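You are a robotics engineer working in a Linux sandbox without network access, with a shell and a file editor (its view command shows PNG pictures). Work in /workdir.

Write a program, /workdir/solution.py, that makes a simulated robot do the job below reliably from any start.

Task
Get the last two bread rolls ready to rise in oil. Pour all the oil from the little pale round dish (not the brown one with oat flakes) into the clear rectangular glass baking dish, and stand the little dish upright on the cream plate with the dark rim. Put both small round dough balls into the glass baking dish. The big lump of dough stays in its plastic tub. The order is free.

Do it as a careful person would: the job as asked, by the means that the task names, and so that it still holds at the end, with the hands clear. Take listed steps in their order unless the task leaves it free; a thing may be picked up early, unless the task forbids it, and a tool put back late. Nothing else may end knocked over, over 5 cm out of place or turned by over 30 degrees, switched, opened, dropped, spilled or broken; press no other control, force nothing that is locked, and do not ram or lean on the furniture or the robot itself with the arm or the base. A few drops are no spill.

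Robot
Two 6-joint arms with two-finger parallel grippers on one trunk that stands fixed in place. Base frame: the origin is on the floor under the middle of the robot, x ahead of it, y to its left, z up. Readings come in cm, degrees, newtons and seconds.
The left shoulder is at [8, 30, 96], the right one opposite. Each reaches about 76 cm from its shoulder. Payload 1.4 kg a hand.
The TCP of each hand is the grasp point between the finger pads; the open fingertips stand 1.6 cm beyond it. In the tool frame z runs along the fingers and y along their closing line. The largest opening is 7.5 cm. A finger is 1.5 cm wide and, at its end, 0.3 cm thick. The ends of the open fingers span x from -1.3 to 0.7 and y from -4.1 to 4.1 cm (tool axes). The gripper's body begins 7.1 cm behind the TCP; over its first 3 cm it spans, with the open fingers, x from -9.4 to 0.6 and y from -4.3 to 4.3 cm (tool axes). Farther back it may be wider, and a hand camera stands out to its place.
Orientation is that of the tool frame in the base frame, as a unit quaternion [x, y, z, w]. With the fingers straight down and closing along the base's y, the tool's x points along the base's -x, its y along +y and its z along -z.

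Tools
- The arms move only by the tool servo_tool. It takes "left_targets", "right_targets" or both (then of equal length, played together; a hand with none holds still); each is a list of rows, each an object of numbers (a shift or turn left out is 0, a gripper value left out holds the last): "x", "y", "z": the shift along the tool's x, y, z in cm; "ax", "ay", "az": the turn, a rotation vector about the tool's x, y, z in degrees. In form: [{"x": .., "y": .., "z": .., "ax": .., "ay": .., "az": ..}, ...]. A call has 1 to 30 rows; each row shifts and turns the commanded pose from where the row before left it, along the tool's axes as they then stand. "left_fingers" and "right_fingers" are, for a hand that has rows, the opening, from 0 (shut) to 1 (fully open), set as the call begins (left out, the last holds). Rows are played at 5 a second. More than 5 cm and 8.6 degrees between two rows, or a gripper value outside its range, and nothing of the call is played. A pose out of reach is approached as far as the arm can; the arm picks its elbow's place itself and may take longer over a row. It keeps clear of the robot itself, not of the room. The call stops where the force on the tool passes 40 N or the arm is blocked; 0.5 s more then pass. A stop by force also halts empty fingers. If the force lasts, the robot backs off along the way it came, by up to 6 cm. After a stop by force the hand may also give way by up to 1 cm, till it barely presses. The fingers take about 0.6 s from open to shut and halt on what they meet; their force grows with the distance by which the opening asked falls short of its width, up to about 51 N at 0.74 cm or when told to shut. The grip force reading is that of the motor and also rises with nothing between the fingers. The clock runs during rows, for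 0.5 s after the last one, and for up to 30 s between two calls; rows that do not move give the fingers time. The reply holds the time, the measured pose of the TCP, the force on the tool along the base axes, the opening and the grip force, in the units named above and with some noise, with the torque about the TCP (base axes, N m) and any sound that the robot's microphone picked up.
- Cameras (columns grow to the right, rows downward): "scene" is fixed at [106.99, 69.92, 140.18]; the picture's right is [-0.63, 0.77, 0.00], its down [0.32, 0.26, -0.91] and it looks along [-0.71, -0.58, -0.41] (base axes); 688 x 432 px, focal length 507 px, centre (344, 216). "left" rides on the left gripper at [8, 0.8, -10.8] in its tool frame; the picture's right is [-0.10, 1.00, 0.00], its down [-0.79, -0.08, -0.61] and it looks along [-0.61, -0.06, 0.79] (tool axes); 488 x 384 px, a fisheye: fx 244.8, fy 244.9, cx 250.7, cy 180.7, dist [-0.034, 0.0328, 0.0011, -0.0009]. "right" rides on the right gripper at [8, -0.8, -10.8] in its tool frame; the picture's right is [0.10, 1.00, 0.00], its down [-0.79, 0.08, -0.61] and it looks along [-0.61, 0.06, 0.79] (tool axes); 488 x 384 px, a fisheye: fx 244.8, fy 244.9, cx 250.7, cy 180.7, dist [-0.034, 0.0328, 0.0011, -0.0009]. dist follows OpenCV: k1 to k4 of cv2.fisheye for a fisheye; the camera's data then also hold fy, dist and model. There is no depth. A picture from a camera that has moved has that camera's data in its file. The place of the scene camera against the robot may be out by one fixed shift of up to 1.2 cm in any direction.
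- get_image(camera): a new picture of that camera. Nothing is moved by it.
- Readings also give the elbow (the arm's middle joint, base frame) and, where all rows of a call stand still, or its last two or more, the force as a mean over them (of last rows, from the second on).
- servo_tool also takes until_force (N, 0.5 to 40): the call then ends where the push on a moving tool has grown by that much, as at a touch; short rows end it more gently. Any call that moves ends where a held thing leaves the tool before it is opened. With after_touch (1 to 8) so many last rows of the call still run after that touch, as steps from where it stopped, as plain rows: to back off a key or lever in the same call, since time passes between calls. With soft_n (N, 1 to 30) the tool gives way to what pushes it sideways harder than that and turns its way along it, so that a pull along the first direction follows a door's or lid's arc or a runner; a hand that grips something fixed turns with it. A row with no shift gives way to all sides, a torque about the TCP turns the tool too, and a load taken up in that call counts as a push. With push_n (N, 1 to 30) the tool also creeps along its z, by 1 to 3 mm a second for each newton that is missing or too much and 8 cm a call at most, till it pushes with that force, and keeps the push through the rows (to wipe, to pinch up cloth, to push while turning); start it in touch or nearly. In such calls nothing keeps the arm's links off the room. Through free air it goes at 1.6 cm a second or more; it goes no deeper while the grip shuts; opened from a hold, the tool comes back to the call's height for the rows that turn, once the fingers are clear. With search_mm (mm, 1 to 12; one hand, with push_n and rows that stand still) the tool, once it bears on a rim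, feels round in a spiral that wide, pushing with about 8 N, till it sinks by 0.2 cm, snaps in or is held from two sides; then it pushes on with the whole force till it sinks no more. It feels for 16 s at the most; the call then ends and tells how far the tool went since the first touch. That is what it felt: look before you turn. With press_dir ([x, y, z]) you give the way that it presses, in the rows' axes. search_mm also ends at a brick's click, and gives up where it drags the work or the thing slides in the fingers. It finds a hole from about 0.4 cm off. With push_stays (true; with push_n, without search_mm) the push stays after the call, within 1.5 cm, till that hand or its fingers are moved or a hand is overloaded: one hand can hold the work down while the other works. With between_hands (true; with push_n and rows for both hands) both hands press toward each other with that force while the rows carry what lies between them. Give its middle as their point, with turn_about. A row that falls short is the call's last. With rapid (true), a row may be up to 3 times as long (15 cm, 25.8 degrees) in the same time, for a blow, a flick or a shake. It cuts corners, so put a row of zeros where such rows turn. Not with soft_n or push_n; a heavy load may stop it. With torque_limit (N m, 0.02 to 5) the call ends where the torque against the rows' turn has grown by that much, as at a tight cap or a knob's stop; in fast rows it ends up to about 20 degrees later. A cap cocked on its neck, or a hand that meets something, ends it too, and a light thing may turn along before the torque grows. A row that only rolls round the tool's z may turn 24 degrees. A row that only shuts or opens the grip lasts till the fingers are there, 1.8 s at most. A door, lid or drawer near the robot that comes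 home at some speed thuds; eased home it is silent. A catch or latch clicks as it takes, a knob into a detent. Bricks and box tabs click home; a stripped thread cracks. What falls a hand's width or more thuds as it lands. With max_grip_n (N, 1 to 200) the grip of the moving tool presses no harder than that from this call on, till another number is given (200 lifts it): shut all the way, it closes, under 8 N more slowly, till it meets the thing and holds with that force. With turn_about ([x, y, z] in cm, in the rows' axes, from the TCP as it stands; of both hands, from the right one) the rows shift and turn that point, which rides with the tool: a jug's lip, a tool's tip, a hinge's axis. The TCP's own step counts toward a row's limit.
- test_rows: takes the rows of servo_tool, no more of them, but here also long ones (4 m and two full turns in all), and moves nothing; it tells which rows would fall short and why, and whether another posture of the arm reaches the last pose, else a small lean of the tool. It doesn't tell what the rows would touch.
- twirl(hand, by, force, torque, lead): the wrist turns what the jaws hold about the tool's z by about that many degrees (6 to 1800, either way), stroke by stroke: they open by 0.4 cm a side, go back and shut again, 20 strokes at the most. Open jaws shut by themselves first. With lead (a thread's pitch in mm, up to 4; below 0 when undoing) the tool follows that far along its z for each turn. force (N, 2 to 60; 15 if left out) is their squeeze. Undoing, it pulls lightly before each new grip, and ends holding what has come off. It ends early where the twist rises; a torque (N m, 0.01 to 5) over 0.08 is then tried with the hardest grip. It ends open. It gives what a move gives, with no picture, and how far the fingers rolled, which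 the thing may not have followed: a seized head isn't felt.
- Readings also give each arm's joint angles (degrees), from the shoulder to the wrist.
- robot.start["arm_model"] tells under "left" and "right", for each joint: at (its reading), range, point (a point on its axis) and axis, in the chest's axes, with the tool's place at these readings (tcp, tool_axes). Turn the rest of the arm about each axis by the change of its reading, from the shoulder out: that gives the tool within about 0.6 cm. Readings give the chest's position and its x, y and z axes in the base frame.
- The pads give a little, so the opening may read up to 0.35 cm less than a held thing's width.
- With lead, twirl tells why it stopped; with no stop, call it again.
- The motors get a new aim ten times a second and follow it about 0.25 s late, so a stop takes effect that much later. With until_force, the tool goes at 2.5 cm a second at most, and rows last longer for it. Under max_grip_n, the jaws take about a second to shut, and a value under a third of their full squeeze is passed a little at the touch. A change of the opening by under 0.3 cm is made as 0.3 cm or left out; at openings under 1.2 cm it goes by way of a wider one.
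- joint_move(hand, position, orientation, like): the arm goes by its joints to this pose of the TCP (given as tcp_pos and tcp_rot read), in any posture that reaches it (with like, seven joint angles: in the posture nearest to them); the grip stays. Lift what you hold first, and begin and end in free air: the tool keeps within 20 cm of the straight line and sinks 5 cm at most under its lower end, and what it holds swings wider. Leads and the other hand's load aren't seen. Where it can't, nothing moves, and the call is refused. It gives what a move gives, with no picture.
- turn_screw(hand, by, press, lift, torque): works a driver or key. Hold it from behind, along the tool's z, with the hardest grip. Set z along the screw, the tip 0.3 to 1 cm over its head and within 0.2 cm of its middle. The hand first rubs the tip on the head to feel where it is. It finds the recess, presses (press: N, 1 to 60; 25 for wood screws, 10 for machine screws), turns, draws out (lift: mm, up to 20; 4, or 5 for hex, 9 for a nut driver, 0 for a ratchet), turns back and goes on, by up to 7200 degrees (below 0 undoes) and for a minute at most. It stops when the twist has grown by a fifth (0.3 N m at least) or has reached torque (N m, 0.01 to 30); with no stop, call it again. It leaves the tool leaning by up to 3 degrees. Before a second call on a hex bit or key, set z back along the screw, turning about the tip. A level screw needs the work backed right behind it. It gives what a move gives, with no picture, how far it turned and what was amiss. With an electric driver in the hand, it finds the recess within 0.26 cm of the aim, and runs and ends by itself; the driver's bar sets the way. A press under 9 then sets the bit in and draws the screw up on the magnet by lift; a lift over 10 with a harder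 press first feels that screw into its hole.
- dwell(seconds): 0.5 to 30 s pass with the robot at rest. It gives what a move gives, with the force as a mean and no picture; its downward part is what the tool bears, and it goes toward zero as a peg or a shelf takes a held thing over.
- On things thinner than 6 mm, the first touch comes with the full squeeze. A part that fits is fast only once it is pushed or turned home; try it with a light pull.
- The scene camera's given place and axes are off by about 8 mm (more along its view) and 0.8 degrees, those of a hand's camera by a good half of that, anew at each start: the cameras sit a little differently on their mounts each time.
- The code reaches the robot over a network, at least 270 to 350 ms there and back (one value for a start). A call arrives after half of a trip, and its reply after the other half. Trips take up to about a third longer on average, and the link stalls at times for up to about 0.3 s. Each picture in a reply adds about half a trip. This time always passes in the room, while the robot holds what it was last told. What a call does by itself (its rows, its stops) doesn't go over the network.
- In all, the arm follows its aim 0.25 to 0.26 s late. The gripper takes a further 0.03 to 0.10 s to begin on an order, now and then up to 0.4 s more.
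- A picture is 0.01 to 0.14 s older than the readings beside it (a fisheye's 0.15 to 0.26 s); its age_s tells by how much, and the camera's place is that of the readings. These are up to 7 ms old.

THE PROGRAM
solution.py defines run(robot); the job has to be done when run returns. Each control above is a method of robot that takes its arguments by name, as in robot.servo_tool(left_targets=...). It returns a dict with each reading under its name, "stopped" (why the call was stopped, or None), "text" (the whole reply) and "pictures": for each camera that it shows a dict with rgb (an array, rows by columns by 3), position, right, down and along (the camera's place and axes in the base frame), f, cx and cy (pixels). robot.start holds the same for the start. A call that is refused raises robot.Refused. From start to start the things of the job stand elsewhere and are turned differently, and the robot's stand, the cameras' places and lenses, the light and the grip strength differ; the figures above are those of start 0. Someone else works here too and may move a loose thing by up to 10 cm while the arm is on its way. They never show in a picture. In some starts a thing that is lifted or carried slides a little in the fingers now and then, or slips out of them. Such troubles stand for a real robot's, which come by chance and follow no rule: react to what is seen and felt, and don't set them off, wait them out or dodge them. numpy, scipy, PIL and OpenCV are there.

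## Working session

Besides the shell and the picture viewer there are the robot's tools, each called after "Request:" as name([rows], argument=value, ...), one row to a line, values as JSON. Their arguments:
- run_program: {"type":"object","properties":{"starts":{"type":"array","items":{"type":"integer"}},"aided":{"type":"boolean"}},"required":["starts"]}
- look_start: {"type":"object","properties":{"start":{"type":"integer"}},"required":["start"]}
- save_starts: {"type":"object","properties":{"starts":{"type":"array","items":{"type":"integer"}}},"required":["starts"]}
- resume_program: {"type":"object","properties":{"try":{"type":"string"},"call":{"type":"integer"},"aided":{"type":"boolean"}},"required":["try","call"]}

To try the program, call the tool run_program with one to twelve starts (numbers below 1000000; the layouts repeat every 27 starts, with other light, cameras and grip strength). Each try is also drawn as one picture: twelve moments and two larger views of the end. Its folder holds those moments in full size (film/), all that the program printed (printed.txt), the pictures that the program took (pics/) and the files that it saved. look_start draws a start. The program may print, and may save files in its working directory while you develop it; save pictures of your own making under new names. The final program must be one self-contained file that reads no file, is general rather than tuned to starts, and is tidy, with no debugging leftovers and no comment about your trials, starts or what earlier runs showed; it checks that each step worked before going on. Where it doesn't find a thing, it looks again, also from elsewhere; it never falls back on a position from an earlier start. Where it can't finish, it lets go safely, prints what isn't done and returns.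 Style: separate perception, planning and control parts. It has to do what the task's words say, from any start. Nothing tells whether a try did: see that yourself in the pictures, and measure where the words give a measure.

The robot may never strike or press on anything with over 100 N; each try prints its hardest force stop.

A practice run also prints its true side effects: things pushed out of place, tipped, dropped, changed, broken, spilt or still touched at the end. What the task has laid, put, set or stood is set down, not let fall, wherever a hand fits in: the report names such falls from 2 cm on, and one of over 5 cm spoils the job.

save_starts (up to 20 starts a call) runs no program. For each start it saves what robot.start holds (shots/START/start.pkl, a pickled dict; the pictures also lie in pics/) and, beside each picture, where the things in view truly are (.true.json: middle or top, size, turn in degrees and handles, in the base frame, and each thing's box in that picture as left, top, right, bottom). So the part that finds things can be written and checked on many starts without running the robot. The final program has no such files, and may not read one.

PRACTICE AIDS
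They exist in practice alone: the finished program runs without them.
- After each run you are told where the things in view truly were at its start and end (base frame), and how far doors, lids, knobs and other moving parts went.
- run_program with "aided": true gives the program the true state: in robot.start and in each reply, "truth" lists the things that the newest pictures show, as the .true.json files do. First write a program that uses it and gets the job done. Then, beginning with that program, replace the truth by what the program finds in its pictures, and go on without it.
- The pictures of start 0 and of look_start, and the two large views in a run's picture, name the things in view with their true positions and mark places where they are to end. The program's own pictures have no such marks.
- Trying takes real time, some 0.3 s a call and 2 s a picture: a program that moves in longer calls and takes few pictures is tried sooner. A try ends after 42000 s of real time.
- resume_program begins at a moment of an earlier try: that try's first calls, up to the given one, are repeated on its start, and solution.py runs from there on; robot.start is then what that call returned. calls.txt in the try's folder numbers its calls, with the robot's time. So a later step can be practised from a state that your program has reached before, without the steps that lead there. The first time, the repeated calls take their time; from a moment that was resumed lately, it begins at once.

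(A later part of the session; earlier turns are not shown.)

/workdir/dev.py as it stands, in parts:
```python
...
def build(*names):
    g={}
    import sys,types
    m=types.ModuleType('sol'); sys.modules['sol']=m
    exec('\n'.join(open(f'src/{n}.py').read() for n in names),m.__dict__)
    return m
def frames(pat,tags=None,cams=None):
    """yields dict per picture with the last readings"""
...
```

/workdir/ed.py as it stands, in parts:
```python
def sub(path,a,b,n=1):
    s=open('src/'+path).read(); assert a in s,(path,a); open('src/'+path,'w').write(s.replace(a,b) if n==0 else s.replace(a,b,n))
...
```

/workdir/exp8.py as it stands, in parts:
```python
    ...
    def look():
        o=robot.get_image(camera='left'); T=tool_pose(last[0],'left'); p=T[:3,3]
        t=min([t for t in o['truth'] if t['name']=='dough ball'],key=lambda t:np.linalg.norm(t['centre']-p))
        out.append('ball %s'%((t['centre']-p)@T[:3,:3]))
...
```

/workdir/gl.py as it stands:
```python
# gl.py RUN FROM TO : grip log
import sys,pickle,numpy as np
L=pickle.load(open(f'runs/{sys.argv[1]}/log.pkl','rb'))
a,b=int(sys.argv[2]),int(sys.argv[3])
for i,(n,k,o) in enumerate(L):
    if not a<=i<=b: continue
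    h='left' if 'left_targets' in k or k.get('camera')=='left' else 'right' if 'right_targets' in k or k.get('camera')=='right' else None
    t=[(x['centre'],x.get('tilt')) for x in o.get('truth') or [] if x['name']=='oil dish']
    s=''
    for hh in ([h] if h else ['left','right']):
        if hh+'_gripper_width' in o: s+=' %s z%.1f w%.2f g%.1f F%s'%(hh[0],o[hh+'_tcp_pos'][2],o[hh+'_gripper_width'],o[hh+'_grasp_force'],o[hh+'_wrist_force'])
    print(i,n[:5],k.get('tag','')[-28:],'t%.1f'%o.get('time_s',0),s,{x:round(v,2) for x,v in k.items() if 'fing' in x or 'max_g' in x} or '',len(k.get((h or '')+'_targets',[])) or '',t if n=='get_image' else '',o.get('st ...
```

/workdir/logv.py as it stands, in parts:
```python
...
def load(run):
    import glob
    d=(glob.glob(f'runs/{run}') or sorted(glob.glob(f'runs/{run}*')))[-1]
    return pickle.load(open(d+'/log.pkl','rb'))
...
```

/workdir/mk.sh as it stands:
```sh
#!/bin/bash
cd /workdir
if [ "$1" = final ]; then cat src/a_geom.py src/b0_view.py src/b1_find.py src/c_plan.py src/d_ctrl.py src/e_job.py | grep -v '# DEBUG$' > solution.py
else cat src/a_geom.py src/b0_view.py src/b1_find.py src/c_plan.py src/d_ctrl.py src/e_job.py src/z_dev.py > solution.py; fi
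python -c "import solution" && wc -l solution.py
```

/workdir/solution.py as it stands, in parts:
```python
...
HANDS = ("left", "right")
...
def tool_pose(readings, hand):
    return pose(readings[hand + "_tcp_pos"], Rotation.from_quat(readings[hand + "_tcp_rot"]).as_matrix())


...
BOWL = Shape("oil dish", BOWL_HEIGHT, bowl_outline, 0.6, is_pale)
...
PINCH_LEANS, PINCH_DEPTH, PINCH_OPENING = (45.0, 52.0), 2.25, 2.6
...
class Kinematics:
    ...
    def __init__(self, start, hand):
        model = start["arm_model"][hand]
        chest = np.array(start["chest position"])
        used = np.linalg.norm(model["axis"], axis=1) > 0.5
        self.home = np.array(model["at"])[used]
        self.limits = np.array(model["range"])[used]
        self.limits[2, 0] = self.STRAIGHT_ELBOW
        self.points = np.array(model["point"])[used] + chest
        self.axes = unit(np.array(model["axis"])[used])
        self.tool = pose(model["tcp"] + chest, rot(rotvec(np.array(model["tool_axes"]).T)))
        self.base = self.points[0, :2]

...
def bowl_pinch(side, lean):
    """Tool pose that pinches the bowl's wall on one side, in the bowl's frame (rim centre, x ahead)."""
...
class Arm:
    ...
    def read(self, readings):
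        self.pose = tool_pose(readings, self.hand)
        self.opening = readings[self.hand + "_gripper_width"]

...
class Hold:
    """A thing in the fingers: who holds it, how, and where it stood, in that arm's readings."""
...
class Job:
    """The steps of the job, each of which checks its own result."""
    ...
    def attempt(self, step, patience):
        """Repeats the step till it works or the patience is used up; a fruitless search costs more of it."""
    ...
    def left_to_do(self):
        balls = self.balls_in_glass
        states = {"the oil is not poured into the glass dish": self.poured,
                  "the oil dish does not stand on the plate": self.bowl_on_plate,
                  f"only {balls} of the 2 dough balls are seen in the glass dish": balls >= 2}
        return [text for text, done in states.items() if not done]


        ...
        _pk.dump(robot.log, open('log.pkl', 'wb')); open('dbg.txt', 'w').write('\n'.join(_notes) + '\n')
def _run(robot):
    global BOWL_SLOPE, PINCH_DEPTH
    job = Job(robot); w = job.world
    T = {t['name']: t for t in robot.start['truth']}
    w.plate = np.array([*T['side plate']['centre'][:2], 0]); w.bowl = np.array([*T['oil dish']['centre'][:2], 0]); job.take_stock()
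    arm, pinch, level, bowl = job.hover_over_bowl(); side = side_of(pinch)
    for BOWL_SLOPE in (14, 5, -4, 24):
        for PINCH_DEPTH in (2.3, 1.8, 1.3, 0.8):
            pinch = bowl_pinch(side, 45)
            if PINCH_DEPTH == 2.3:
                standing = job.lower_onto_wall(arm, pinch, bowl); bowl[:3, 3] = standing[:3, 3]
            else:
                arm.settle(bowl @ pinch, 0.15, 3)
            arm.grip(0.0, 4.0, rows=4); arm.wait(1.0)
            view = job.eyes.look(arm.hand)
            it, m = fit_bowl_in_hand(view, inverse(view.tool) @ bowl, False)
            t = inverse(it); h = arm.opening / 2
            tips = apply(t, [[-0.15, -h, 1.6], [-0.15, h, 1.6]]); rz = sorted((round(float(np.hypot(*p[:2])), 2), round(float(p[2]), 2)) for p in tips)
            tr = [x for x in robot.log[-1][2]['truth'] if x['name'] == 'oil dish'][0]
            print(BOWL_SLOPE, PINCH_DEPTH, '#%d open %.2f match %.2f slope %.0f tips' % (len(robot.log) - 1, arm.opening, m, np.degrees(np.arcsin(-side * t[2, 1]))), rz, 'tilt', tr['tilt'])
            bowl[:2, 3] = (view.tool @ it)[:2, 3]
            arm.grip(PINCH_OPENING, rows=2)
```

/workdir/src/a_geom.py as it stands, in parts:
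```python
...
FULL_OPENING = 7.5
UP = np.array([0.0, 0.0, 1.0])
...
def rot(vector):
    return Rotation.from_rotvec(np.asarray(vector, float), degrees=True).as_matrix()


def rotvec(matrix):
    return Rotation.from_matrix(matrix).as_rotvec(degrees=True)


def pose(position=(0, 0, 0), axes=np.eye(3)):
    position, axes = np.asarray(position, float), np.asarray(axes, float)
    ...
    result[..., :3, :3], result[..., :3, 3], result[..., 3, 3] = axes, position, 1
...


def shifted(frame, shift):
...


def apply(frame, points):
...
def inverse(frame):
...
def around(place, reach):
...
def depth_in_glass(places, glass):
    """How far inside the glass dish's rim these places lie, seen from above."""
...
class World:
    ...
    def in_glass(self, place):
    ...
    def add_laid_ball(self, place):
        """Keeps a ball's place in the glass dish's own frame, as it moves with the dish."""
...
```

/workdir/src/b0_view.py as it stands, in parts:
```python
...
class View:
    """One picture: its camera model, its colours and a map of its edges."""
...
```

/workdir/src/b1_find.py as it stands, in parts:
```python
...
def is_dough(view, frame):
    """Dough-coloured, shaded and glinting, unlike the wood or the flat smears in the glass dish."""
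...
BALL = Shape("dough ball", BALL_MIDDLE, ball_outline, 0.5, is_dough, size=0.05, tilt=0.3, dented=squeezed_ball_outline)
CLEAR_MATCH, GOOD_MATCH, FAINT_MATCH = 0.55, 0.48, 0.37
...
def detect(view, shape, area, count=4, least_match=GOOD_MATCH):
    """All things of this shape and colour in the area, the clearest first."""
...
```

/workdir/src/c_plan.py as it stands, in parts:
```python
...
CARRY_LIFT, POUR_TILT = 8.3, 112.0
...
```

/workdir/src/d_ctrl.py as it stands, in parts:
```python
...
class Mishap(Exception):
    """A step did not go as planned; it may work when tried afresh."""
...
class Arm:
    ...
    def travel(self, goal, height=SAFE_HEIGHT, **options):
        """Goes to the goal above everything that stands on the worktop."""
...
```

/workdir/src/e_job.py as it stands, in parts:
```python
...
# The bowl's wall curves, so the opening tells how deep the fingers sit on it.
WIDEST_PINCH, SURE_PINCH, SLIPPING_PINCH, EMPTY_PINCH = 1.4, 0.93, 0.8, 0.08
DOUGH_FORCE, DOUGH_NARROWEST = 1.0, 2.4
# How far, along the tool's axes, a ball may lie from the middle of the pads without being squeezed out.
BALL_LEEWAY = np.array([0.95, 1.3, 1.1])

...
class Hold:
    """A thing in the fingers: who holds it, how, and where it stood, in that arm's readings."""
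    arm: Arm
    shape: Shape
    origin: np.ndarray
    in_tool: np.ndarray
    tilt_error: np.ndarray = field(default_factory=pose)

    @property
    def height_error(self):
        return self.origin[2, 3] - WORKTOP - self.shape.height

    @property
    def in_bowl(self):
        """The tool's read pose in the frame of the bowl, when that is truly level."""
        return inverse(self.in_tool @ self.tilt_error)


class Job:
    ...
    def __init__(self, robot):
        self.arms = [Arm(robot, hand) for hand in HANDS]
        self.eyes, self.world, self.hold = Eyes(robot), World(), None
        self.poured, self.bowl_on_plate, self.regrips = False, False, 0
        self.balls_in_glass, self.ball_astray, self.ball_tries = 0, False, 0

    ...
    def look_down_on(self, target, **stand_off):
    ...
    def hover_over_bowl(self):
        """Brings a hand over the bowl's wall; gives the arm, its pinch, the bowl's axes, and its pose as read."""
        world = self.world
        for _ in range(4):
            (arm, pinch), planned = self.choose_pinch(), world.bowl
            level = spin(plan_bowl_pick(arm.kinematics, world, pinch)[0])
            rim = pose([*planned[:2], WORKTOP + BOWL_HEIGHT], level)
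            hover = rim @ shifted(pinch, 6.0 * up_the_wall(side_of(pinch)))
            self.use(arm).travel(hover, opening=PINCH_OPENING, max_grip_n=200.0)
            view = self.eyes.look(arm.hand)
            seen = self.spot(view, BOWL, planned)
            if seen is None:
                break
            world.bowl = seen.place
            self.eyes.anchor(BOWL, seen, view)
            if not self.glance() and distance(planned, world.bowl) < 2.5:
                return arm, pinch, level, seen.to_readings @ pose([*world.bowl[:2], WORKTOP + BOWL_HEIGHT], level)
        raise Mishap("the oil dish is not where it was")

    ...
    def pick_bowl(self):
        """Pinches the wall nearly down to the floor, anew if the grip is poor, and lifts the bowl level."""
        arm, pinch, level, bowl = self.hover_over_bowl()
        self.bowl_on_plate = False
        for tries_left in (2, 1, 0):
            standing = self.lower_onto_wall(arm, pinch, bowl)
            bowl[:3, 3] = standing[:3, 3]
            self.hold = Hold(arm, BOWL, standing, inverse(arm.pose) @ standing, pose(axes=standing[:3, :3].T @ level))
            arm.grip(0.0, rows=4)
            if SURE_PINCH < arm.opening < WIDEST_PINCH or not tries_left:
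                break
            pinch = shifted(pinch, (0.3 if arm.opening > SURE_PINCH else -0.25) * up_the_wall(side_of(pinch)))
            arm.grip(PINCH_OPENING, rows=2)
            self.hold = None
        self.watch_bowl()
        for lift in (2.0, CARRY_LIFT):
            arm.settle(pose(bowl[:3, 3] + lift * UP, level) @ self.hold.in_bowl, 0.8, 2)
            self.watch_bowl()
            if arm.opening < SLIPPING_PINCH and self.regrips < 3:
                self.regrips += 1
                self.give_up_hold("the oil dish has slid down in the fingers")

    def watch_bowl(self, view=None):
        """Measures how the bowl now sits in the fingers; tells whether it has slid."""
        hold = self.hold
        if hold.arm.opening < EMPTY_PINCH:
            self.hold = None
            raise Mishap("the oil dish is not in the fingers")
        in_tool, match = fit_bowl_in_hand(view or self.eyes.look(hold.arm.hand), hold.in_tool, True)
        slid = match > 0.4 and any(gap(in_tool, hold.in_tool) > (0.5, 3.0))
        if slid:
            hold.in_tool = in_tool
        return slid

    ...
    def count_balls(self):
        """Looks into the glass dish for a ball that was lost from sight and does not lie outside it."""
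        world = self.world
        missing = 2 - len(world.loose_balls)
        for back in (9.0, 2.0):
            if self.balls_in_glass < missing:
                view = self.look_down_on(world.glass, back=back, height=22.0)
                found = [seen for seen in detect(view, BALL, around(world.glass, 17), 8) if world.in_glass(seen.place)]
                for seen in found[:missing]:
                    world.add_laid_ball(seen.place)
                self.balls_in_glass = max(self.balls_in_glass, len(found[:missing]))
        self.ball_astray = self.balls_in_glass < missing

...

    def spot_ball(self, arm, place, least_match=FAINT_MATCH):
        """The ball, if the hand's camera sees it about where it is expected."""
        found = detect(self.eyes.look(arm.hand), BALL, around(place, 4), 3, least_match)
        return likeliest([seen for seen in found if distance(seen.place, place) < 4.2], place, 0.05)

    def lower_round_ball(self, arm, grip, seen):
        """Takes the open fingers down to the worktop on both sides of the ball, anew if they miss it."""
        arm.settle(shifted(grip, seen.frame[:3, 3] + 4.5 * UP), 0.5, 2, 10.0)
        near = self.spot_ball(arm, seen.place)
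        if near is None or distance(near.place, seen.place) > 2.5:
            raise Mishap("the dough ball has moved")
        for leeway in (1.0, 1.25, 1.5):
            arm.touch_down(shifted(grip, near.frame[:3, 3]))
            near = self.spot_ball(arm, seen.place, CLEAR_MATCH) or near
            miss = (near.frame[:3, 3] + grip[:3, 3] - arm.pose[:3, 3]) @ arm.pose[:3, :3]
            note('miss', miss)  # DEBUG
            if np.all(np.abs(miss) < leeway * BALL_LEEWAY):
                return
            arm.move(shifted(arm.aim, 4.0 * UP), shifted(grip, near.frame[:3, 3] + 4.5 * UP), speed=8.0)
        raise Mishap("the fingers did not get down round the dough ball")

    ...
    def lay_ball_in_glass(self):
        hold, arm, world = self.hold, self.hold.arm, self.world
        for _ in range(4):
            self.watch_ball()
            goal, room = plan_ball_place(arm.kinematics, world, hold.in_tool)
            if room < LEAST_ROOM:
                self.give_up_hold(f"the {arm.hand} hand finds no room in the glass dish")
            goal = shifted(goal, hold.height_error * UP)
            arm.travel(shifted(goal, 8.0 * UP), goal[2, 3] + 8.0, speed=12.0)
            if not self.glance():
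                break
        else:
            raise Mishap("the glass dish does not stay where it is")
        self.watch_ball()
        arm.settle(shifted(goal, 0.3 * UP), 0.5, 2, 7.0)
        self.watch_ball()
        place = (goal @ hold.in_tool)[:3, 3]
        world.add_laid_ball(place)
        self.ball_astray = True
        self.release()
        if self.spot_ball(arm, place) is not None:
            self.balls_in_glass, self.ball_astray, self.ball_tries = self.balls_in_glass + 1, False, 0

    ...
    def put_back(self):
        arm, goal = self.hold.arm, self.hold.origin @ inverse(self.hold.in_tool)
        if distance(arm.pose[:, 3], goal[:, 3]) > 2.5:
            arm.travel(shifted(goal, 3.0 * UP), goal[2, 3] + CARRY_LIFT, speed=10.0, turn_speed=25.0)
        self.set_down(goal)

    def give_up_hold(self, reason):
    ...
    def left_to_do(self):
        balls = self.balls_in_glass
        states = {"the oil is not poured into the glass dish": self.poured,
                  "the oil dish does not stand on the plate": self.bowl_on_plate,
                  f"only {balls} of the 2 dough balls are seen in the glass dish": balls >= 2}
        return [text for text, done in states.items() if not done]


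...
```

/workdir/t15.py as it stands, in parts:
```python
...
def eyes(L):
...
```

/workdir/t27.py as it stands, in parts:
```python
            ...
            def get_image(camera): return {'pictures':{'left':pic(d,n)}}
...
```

```bash
cd /workdir; cat ed.py; python - <<'E'
from ed import sub
f='e_job.py'
sub(f,'''WIDEST_PINCH, SURE_PINCH, SLIPPING_PINCH, EMPTY_PINCH = 1.4, 0.93, 0.8, 0.08
''','''WIDEST_PINCH, SURE_PINCH, SLIPPING_PINCH, EMPTY_PINCH = 1.4, 0.93, 0.8, 0.08
# A bowl that swings down pries the fingers apart by more than this, and hangs about that much lower.
PRIED_APART, HANG = 0.3, 5.0
''')
sub(f,'''    tilt_error: np.ndarray = field(default_factory=pose)
''','''    tilt_error: np.ndarray = field(default_factory=pose)
    width: float = FULL_OPENING
''')
sub(f,'''        self.poured, self.bowl_on_plate, self.regrips = False, False, 0
''','''        self.poured, self.spilt, self.bowl_on_plate, self.regrips = False, False, False, 0
''')
sub(f,'''        self.watch_bowl()
        for lift in (2.0, CARRY_LIFT):''','''        self.hold.width = arm.opening
        self.watch_bowl()
        for lift in (2.0, CARRY_LIFT):''')
sub(f,'''        hold = self.hold
        if hold.arm.opening < EMPTY_PINCH:
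            self.hold = None
            raise Mishap("the oil dish is not in the fingers")
''','''        hold = self.hold
        lost, hanging = hold.arm.opening < EMPTY_PINCH, hold.arm.opening > hold.width + PRIED_APART
        self.spilt |= (lost or hanging) and not self.poured and hold.width > EMPTY_PINCH
        if lost:
            self.hold = None
            raise Mishap("the oil dish is not in the fingers")
        if hanging:
            self.give_up_hold("the oil dish has swung down in the fingers")
''')
sub(f,'''            arm.travel(shifted(goal, 3.0 * UP), goal[2, 3] + CARRY_LIFT, speed=10.0, turn_speed=25.0)
''','''            arm.travel(shifted(goal, HANG * UP), goal[2, 3] + CARRY_LIFT + HANG, speed=10.0, turn_speed=25.0)
''')
sub(f,'''        states = {"the oil is not poured into the glass dish": self.poured,
''','''        states = {"the oil is not poured into the glass dish": self.poured,
                  "the oil dish slipped while full, so oil may be spilt": not self.spilt,
''')
sub(f,'''        for back in (9.0, 2.0):
            if self.balls_in_glass < missing:
                view = self.look_down_on(world.glass, back=back, height=22.0)
                found = [seen for seen in detect(view, BALL, around(world.glass, 17), 8) if world.in_glass(seen.place)]
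                for seen in found[:missing]:
                    world.add_laid_ball(seen.place)
                self.balls_in_glass = max(self.balls_in_glass, len(found[:missing]))
''','''        for back in (16.0, 7.0, None):
            if self.balls_in_glass < missing:
                view = self.look_down_on(world.glass, back=back, height=22.0) if back else self.eyes.look("scene")
                found = [seen.place for seen in detect(view, BALL, around(world.glass, 17), 8)
                         if depth_in_glass(seen.place, world.glass) > 0.5][:missing]
                for place in found:
                    world.add_laid_ball(place)
                self.balls_in_glass = max(self.balls_in_glass, len(found))
''')
sub(f,'''    def spot_ball(self, arm, place, least_match=FAINT_MATCH):
        """The ball, if the hand's camera sees it about where it is expected."""
        found = detect(self.eyes.look(arm.hand), BALL, around(place, 4), 3, least_match)
''','''    def spot_ball(self, view, place, least_match=FAINT_MATCH):
        """The ball, if it is seen about where it is expected."""
        found = detect(view, BALL, around(place, 4), 3, least_match)
''')
sub(f,"near = self.spot_ball(arm, seen.place)\n","near = self.spot_ball(self.eyes.look(arm.hand), seen.place)\n")
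sub(f,"near = self.spot_ball(arm, seen.place, CLEAR_MATCH) or near","near = self.spot_ball(self.eyes.look(arm.hand), seen.place, CLEAR_MATCH) or near")
sub(f,'''        if self.spot_ball(arm, place) is not None:
''','''        view = self.eyes.look(arm.hand)
        if self.spot_ball(view, place) is not None or is_dough(view, pose(place)):
''')
E
cat > t37.py <<'E'
from dev import *
import json
S=build('a_geom','b0_view','b1_find'); S.note=lambda *a: None
given=S.pose([8,.8,-10.8],S.rot(S.rotvec(np.array([[-.1,1,0],[-.79,-.08,-.61],[-.61,-.06,.79]]).T)))
def test(v,name):
    v.tool=v.frame@S.inverse(given); p=S.apply(v.tool,[[-.25,0,.4]])[0]-7*S.UP
    return [int(S.is_dough(v,S.pose(p+d))) for d in ([0,0,0],[-5,0,0],[0,5,0],[0,-5,0])]
for n in ('112_left','156_left'):
    d='runs/052_start52030/pics/'; p=json.load(open(d+n+'.json')); p['rgb']=cv2.imread(d+n+'.png')[:,:,::-1].copy(); print(n,test(S.View(p),n))
R=[test(S.View(f['pic']),f['name']) for pat in ('041*','036*','051*') for f in frames(pat,['lay_ball_in_glass.spot_ball'],['left'])]
print(len(R),np.mean(R,0))
E
python t37.py; ./mk.sh
```

```text
def sub(path,a,b,n=1):
    s=open('src/'+path).read(); assert a in s,(path,a); open('src/'+path,'w').write(s.replace(a,b) if n==0 else s.replace(a,b,n))
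def cut(path,a,b,new):
    s=open('src/'+path).read(); i=s.index(a); j=s.index(b,i) if b else len(s); open('src/'+path,'w').write(s[:i]+new+s[j:])
112_left [1, 1, 0, 0]
156_left [1, 0, 0, 0]
39 [0.97 0.41 0.1  0.31]
1447 solution.py
```

```bash
cd /workdir; cat > mkr.py <<'E'
# mkr.py RUN HAND : dev build that resumes with the bowl hanging in HAND
import sys,pickle,json,numpy as np,subprocess
subprocess.run('./mk.sh')
run,hand,pic=sys.argv[1:4]
st=pickle.load(open(f'runs/053_start{run}/log.pkl','rb'))[0][2]
keep={k:st[k] for k in ('arm_model','chest position')}
p=json.load(open(f'runs/052_start{run}/pics/{pic}_{hand}.json'))
open('solution.py','a').write(f'''
def _run(robot):
    hand={hand!r}; p={p!r}
    s=dict(robot.dwell(seconds=0.5)); s.update({json.loads(json.dumps(keep,default=lambda a:a.tolist()))!r})
    s['pictures']={{h:robot.get_image(camera=h)['pictures'][h] for h in HANDS}}
    robot.start=s; job=Job(robot); arm=job.arms[HANDS.index(hand)]
    print('open',arm.opening)
    gripped=pose(p['position'],rot(rotvec(np.column_stack([p['right'],p['down'],p['along']]))))@inverse(job.eyes.mounts[hand][0])
    pinch=max((bowl_pinch(a,b) for a in (-1,1) for b in PINCH_LEANS),key=lambda q:(gripped@inverse(q))[2,2])
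    job.hold=Hold(arm,BOWL,gripped@inverse(pinch),inverse(pinch),width=1.0)
    job.attempt(job.do_oil,8); job.attempt(job.let_go,3)
    print(job.left_to_do())
''')
E
python mkr.py 52032 left 046
```

```text
1447 solution.py
```

Request:
resume_program(try="052_start52032", call=42, aided=true)

```text
start 52032: the program ran to its end; ended at 227 s after 73 calls; force stops 0; side effects: spilled 25 ml or g; something was spilt; picture: runs/056_start52032/film.png
truly, at the start (base frame, cm): oil dish middle [36.1, -14.0, 91.5], turned 47.0 degrees; glass baking dish middle [46.2, 20.5, 92.7], turned 177.0 degrees; side plate middle [57.0, -5.0, 90.9], turned -90.0 degrees; dough ball middle [55.9, 41.1, 91.5]; glass dish top [46.2, 20.5, 90.5], turned 177.0 degrees; dough ball middle [43.0, 40.9, 91.5]; right bench cupboard drawer middle [55.0, -30.0, 77.9], slid to 0.0 (shut 0.0, open 47.5); middle bench cupboard drawer middle [55.0, 30.0, 77.9], slid to 0.0 (shut 0.0, open 47.5)
truly, at the end (base frame, cm): oil dish middle [57.3, -4.9, 91.9], turned 119.0 degrees; glass baking dish middle [46.2, 20.5, 92.7], turned 177.0 degrees; side plate middle [57.0, -5.0, 90.9], turned -90.0 degrees; dough ball middle [55.9, 41.1, 91.5]; glass dish top [46.2, 20.5, 90.5], turned 177.0 degrees; dough ball middle [43.0, 40.9, 91.5]; middle bench cupboard drawer middle [55.0, 30.0, 77.9], slid to 0.0 (shut 0.0, open 47.5)
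truly, parts that move: right bench cupboard drawer slides from 0 (shut) to 475 (open) mm: 0 at the start, 0 to 0 on the way, 0 at the end; middle bench cupboard drawer slides from 0 (shut) to 475 (open) mm: 0 at the start, 0 to 0 on the way, 0 at the end
open 1.54
the oil dish has swung down in the fingers; looking again
['the oil dish slipped while full, so oil may be spilt', 'only 0 of the 2 dough balls are seen in the glass dish']
```

```bash
cd /workdir; python gl.py 056_start52032 1 24 | cut -c1-175; grep -h "heard\|oil tint" runs/056_start52032/dbg.txt | cut -c1-60,120-260
```

```text
1 dwell run_module_as_main._run_code t72.5  l z102.9 w1.54 g58.1 F[-2.7, 3.9, -2.2] r z112.0 w7.50 g0.0 F[-1.2, 0.1, -2.3]    
2 get_i run_module_as_main._run_code t0.0    [([36.6, -13.8, 97.3], 45)] 
3 get_i run_module_as_main._run_code t0.0    [([36.6, -13.8, 97.3], 45)] 
4 dwell recover.wait t75.1  l z102.9 w1.54 g58.2 F[-3.9, 3.1, -2.6] r z112.0 w7.50 g0.1 F[0.2, 1.2, -1.2]    
5 servo touch_down.settle t78.7  l z95.9 w0.16 g57.4 F[0.0, 0.2, 1.4]  14  
6 servo set_down.touch_down t80.1  l z95.8 w0.16 g58.3 F[-2.2, 2.0, 0.9]  3  
7 servo set_down.touch_down t81.7  l z95.8 w0.16 g58.3 F[0.8, -1.2, -0.7]  4  
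8 servo set_down.touch_down t83.4  l z95.7 w0.16 g58.3 F[4.0, -3.9, 1.5]  4  
9 servo set_down.touch_down t85.5  l z95.9 w0.16 g58.0 F[-0.8, 0.4, -2.2]  6  
10 servo release.grip t87.1  l z95.8 w2.56 g0.0 F[1.0, -0.9, -1.1] {'max_grip_n': 200.0, 'left_fingers': 0.35} 2  
11 servo set_down.release t89.5  l z102.1 w2.56 g0.1 F[-0.5, 0.5, -2.7]  8  
12 servo park.travel t96.3  l z111.2 w2.56 g0.0 F[-1.0, -3.0, -3.1]  30  
13 get_i do_oil.search t0.0    [([34.9, -14.0, 91.5], 0)] 
14 servo look_down_on.travel t102.5  r z108.8 w7.50 g0.1 F[4.4, 1.4, 2.0] {'max_grip_n': 200.0, 'right_fingers': 1.0} 22  
15 get_i search.look_down_on t0.0    [([34.9, -14.0, 91.5], 0)] 
16 get_i search.anchor t0.0    [([34.9, -14.0, 91.5], 0)] 
17 get_i do_oil.search t0.0    [([34.9, -14.0, 91.5], 0)] 
18 servo look_down_on.travel t108.7  r z109.2 w7.50 g0.0 F[3.7, 0.4, 4.4] {'max_grip_n': 200.0, 'right_fingers': 1.0} 13  
19 get_i search.look_down_on t0.0    [([34.9, -14.0, 91.5], 0)] 
20 get_i search.anchor t0.0    [([34.9, -14.0, 91.5], 0)] 
21 get_i take_stock.find_glass t0.0    [([34.9, -14.0, 91.5], 0)] 
22 get_i do_oil.take_stock t0.0    [([34.9, -14.0, 91.5], 0)] 
23 servo park.travel t118.2  r z111.9 w7.50 g0.1 F[-1.3, 3.4, -4.2]  15  
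24 servo hover_over_bowl.travel t125.1  l z99.5 w2.56 g0.1 F[1.6, -0.2, 2.0] {'max_grip_n': 200.0, 'left_fingers': 0.35} 30  
oil tint 0.6490395
```

View /workdir/runs/056_start52032/film.png

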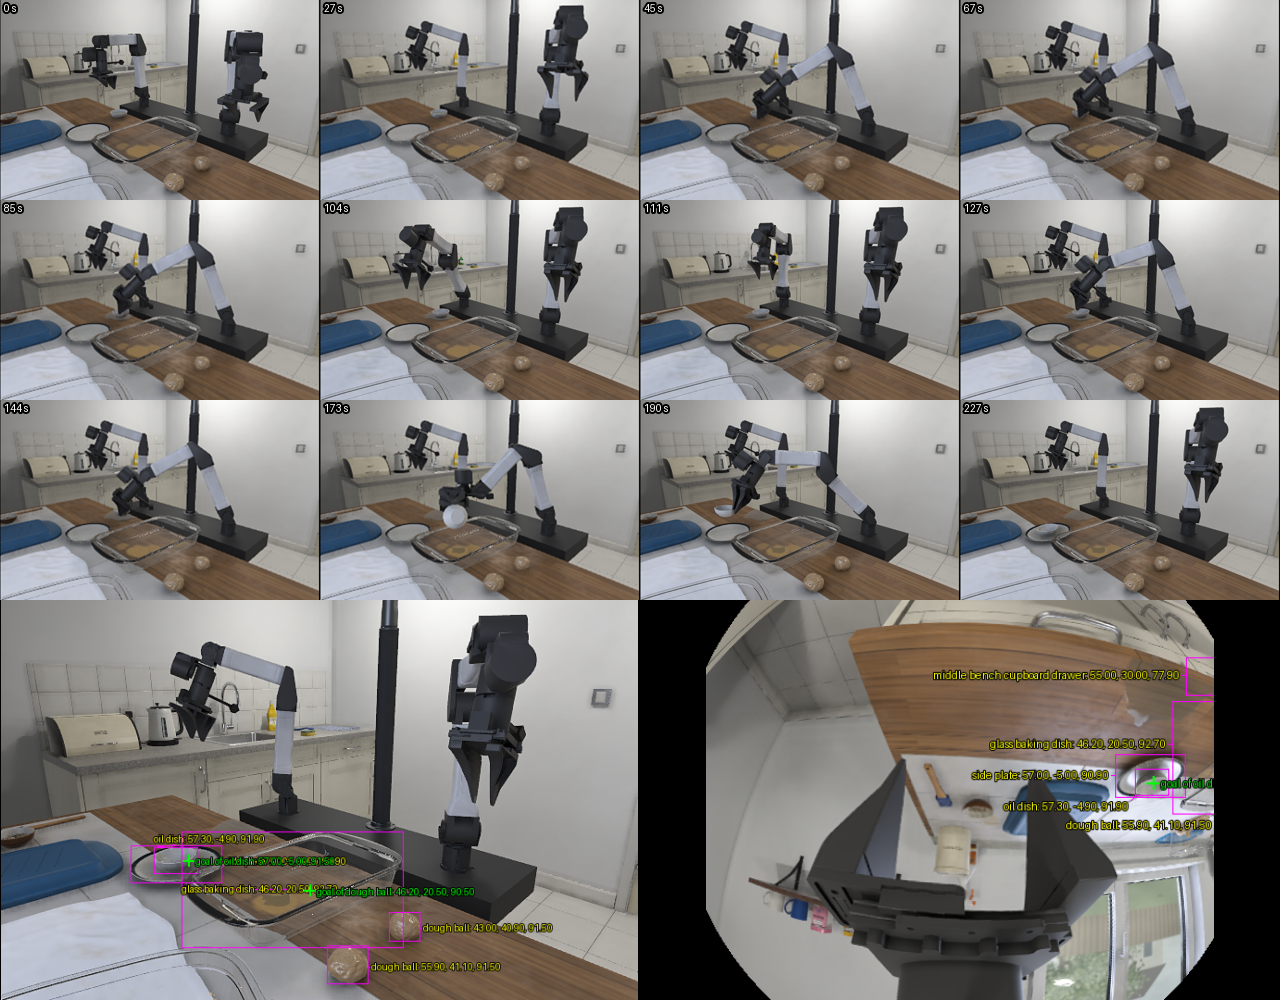

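```bash
cd /workdir; ./mk.sh >/dev/null; cat >> solution.py <<'F'
def _run(robot):
    r = robot.dwell(seconds=0.5); R = tool_pose(r, 'left')[:3, :3]; P = [r]
    def say(r):
        print('t%.1f z%.1f w%.2f g%.1f' % (r['time_s'], r['left_tcp_pos'][2], r['left_gripper_width'], r['left_grasp_force']), r['stopped'] or '', end=' '); P[0] = r
    def look():
        t = [t for t in robot.get_image(camera='left')['truth'] if t['name'] == 'oil dish'][0]; T = tool_pose(P[0], 'left')
        print('tilt', t['tilt'], 'z', t['centre'][2], (np.array(t['centre']) - T[:3, 3]) @ T[:3, :3])
    say(r); look()
    for k in range(12):
        say(robot.servo_tool(left_targets=[dict(zip('xyz', map(float, np.array([0, 0, 0.6]) @ R)))])); look()
F
```

```text
(no output)
```

Request:
resume_program(try="052_start52032", call=41, aided=true)

```text
start 52032: the program ran to its end; ended at 87 s after 26 calls; force stops 0; side effects: spilled 13 ml or g; oil dish is still touched; something was spilt; picture: runs/057_start52032/film.png
truly, at the start (base frame, cm): oil dish middle [36.1, -14.0, 91.5], turned 47.0 degrees; glass baking dish middle [46.2, 20.5, 92.7], turned 177.0 degrees; side plate middle [57.0, -5.0, 90.9], turned -90.0 degrees; dough ball middle [55.9, 41.1, 91.5]; glass dish top [46.2, 20.5, 90.5], turned 177.0 degrees; dough ball middle [43.0, 40.9, 91.5]; right bench cupboard drawer middle [55.0, -30.0, 77.9], slid to 0.0 (shut 0.0, open 47.5); middle bench cupboard drawer middle [55.0, 30.0, 77.9], slid to 0.0 (shut 0.0, open 47.5)
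truly, at the end (base frame, cm): oil dish middle [35.0, -13.7, 97.6], turned 42.0 degrees; glass baking dish middle [46.2, 20.5, 92.7], turned 177.0 degrees; side plate middle [57.0, -5.0, 90.9], turned -90.0 degrees; dough ball middle [55.9, 41.1, 91.5]; glass dish top [46.2, 20.5, 90.5], turned 177.0 degrees; dough ball middle [43.0, 40.9, 91.5]; right bench cupboard drawer middle [55.0, -30.0, 77.9], slid to 0.0 (shut 0.0, open 47.5)
truly, parts that move: right bench cupboard drawer slides from 0 (shut) to 475 (open) mm: 0 at the start, 0 to 0 on the way, 0 at the end; middle bench cupboard drawer slides from 0 (shut) to 475 (open) mm: 0 at the start, 0 to 0 on the way, 0 at the end
t68.8 z94.5 w0.94 g57.5  tilt 5 z 91.7 [ 2.18 -1.49  2.59]
t70.3 z94.6 w0.94 g58.4  tilt 6 z 91.7 [ 2.17 -1.39  2.62]
t71.7 z95.1 w0.94 g58.1  tilt 6 z 92.2 [ 2.16 -1.47  2.63]
t73.2 z95.8 w0.94 g58.3  tilt 6 z 92.9 [ 2.13 -1.46  2.64]
t74.7 z96.4 w0.94 g57.9  tilt 6 z 93.5 [ 2.14 -1.4   2.63]
t76.1 z97.0 w0.94 g58.3  tilt 6 z 94.1 [ 2.18 -1.43  2.62]
t77.6 z97.5 w0.94 g58.2  tilt 6 z 94.6 [ 2.15 -1.48  2.69]
t79.0 z98.2 w0.94 g57.3  tilt 6 z 95.3 [ 2.14 -1.43  2.65]
t80.5 z98.8 w0.94 g58.6  tilt 6 z 95.9 [ 2.18 -1.52  2.66]
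t82.0 z99.4 w1.40 g2.8  tilt 2 z 95.7 [ 2.55 -1.58  3.58]
t83.5 z100.0 w0.29 g57.9  tilt 2 z 96.2 [ 2.57 -1.46  3.67]
t84.9 z100.7 w0.29 g58.5  tilt 2 z 96.9 [ 2.63 -1.5   3.6 ]
t86.4 z101.4 w0.29 g57.6  tilt 2 z 97.6 [ 2.56 -1.47  3.59]
```

```bash
cd /workdir && ./mk.sh final && wc solution.py && grep -n "note(\|DEBUG" solution.py; awk 'length>120' solution.py | head; python -c "import ast;ast.parse(open('solution.py').read())" && diff solution.py old/final_052.py | head -150
```

```text
1404 solution.py
 1404  7596 66769 solution.py
956,957d955
< # A bowl that swings down pries the fingers apart by more than this, and hangs about that much lower.
< PRIED_APART, HANG = 0.3, 5.0
971d968
<     width: float = FULL_OPENING
989c986
<         self.poured, self.spilt, self.bowl_on_plate, self.regrips = False, False, False, 0
---
>         self.poured, self.bowl_on_plate, self.regrips = False, False, 0
1140d1136
<         self.hold.width = arm.opening
1152,1154c1148
<         lost, hanging = hold.arm.opening < EMPTY_PINCH, hold.arm.opening > hold.width + PRIED_APART
<         self.spilt |= (lost or hanging) and not self.poured and hold.width > EMPTY_PINCH
<         if lost:
---
>         if hold.arm.opening < EMPTY_PINCH:
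1157,1158d1150
<         if hanging:
<             self.give_up_hold("the oil dish has swung down in the fingers")
1243c1235
<         for back in (16.0, 7.0, None):
---
>         for back in (9.0, 2.0):
1245,1250c1237,1241
<                 view = self.look_down_on(world.glass, back=back, height=22.0) if back else self.eyes.look("scene")
<                 found = [seen.place for seen in detect(view, BALL, around(world.glass, 17), 8)
<                          if depth_in_glass(seen.place, world.glass) > 0.5][:missing]
<                 for place in found:
<                     world.add_laid_ball(place)
<                 self.balls_in_glass = max(self.balls_in_glass, len(found))
---
>                 view = self.look_down_on(world.glass, back=back, height=22.0)
>                 found = [seen for seen in detect(view, BALL, around(world.glass, 17), 8) if world.in_glass(seen.place)]
>                 for seen in found[:missing]:
>                     world.add_laid_ball(seen.place)
>                 self.balls_in_glass = max(self.balls_in_glass, len(found[:missing]))
1279,1281c1270,1272
<     def spot_ball(self, view, place, least_match=FAINT_MATCH):
<         """The ball, if it is seen about where it is expected."""
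<         found = detect(view, BALL, around(place, 4), 3, least_match)
---
>     def spot_ball(self, arm, place, least_match=FAINT_MATCH):
>         """The ball, if the hand's camera sees it about where it is expected."""
>         found = detect(self.eyes.look(arm.hand), BALL, around(place, 4), 3, least_match)
1287c1278
<         near = self.spot_ball(self.eyes.look(arm.hand), seen.place)
---
>         near = self.spot_ball(arm, seen.place)
1292c1283
<             near = self.spot_ball(self.eyes.look(arm.hand), seen.place, CLEAR_MATCH) or near
---
>             near = self.spot_ball(arm, seen.place, CLEAR_MATCH) or near
1329,1330c1320
<         view = self.eyes.look(arm.hand)
<         if self.spot_ball(view, place) is not None or is_dough(view, pose(place)):
---
>         if self.spot_ball(arm, place) is not None:
1358c1348
<             arm.travel(shifted(goal, HANG * UP), goal[2, 3] + CARRY_LIFT + HANG, speed=10.0, turn_speed=25.0)
---
>             arm.travel(shifted(goal, 3.0 * UP), goal[2, 3] + CARRY_LIFT, speed=10.0, turn_speed=25.0)
1392d1381
<                   "the oil dish slipped while full, so oil may be spilt": not self.spilt,
```

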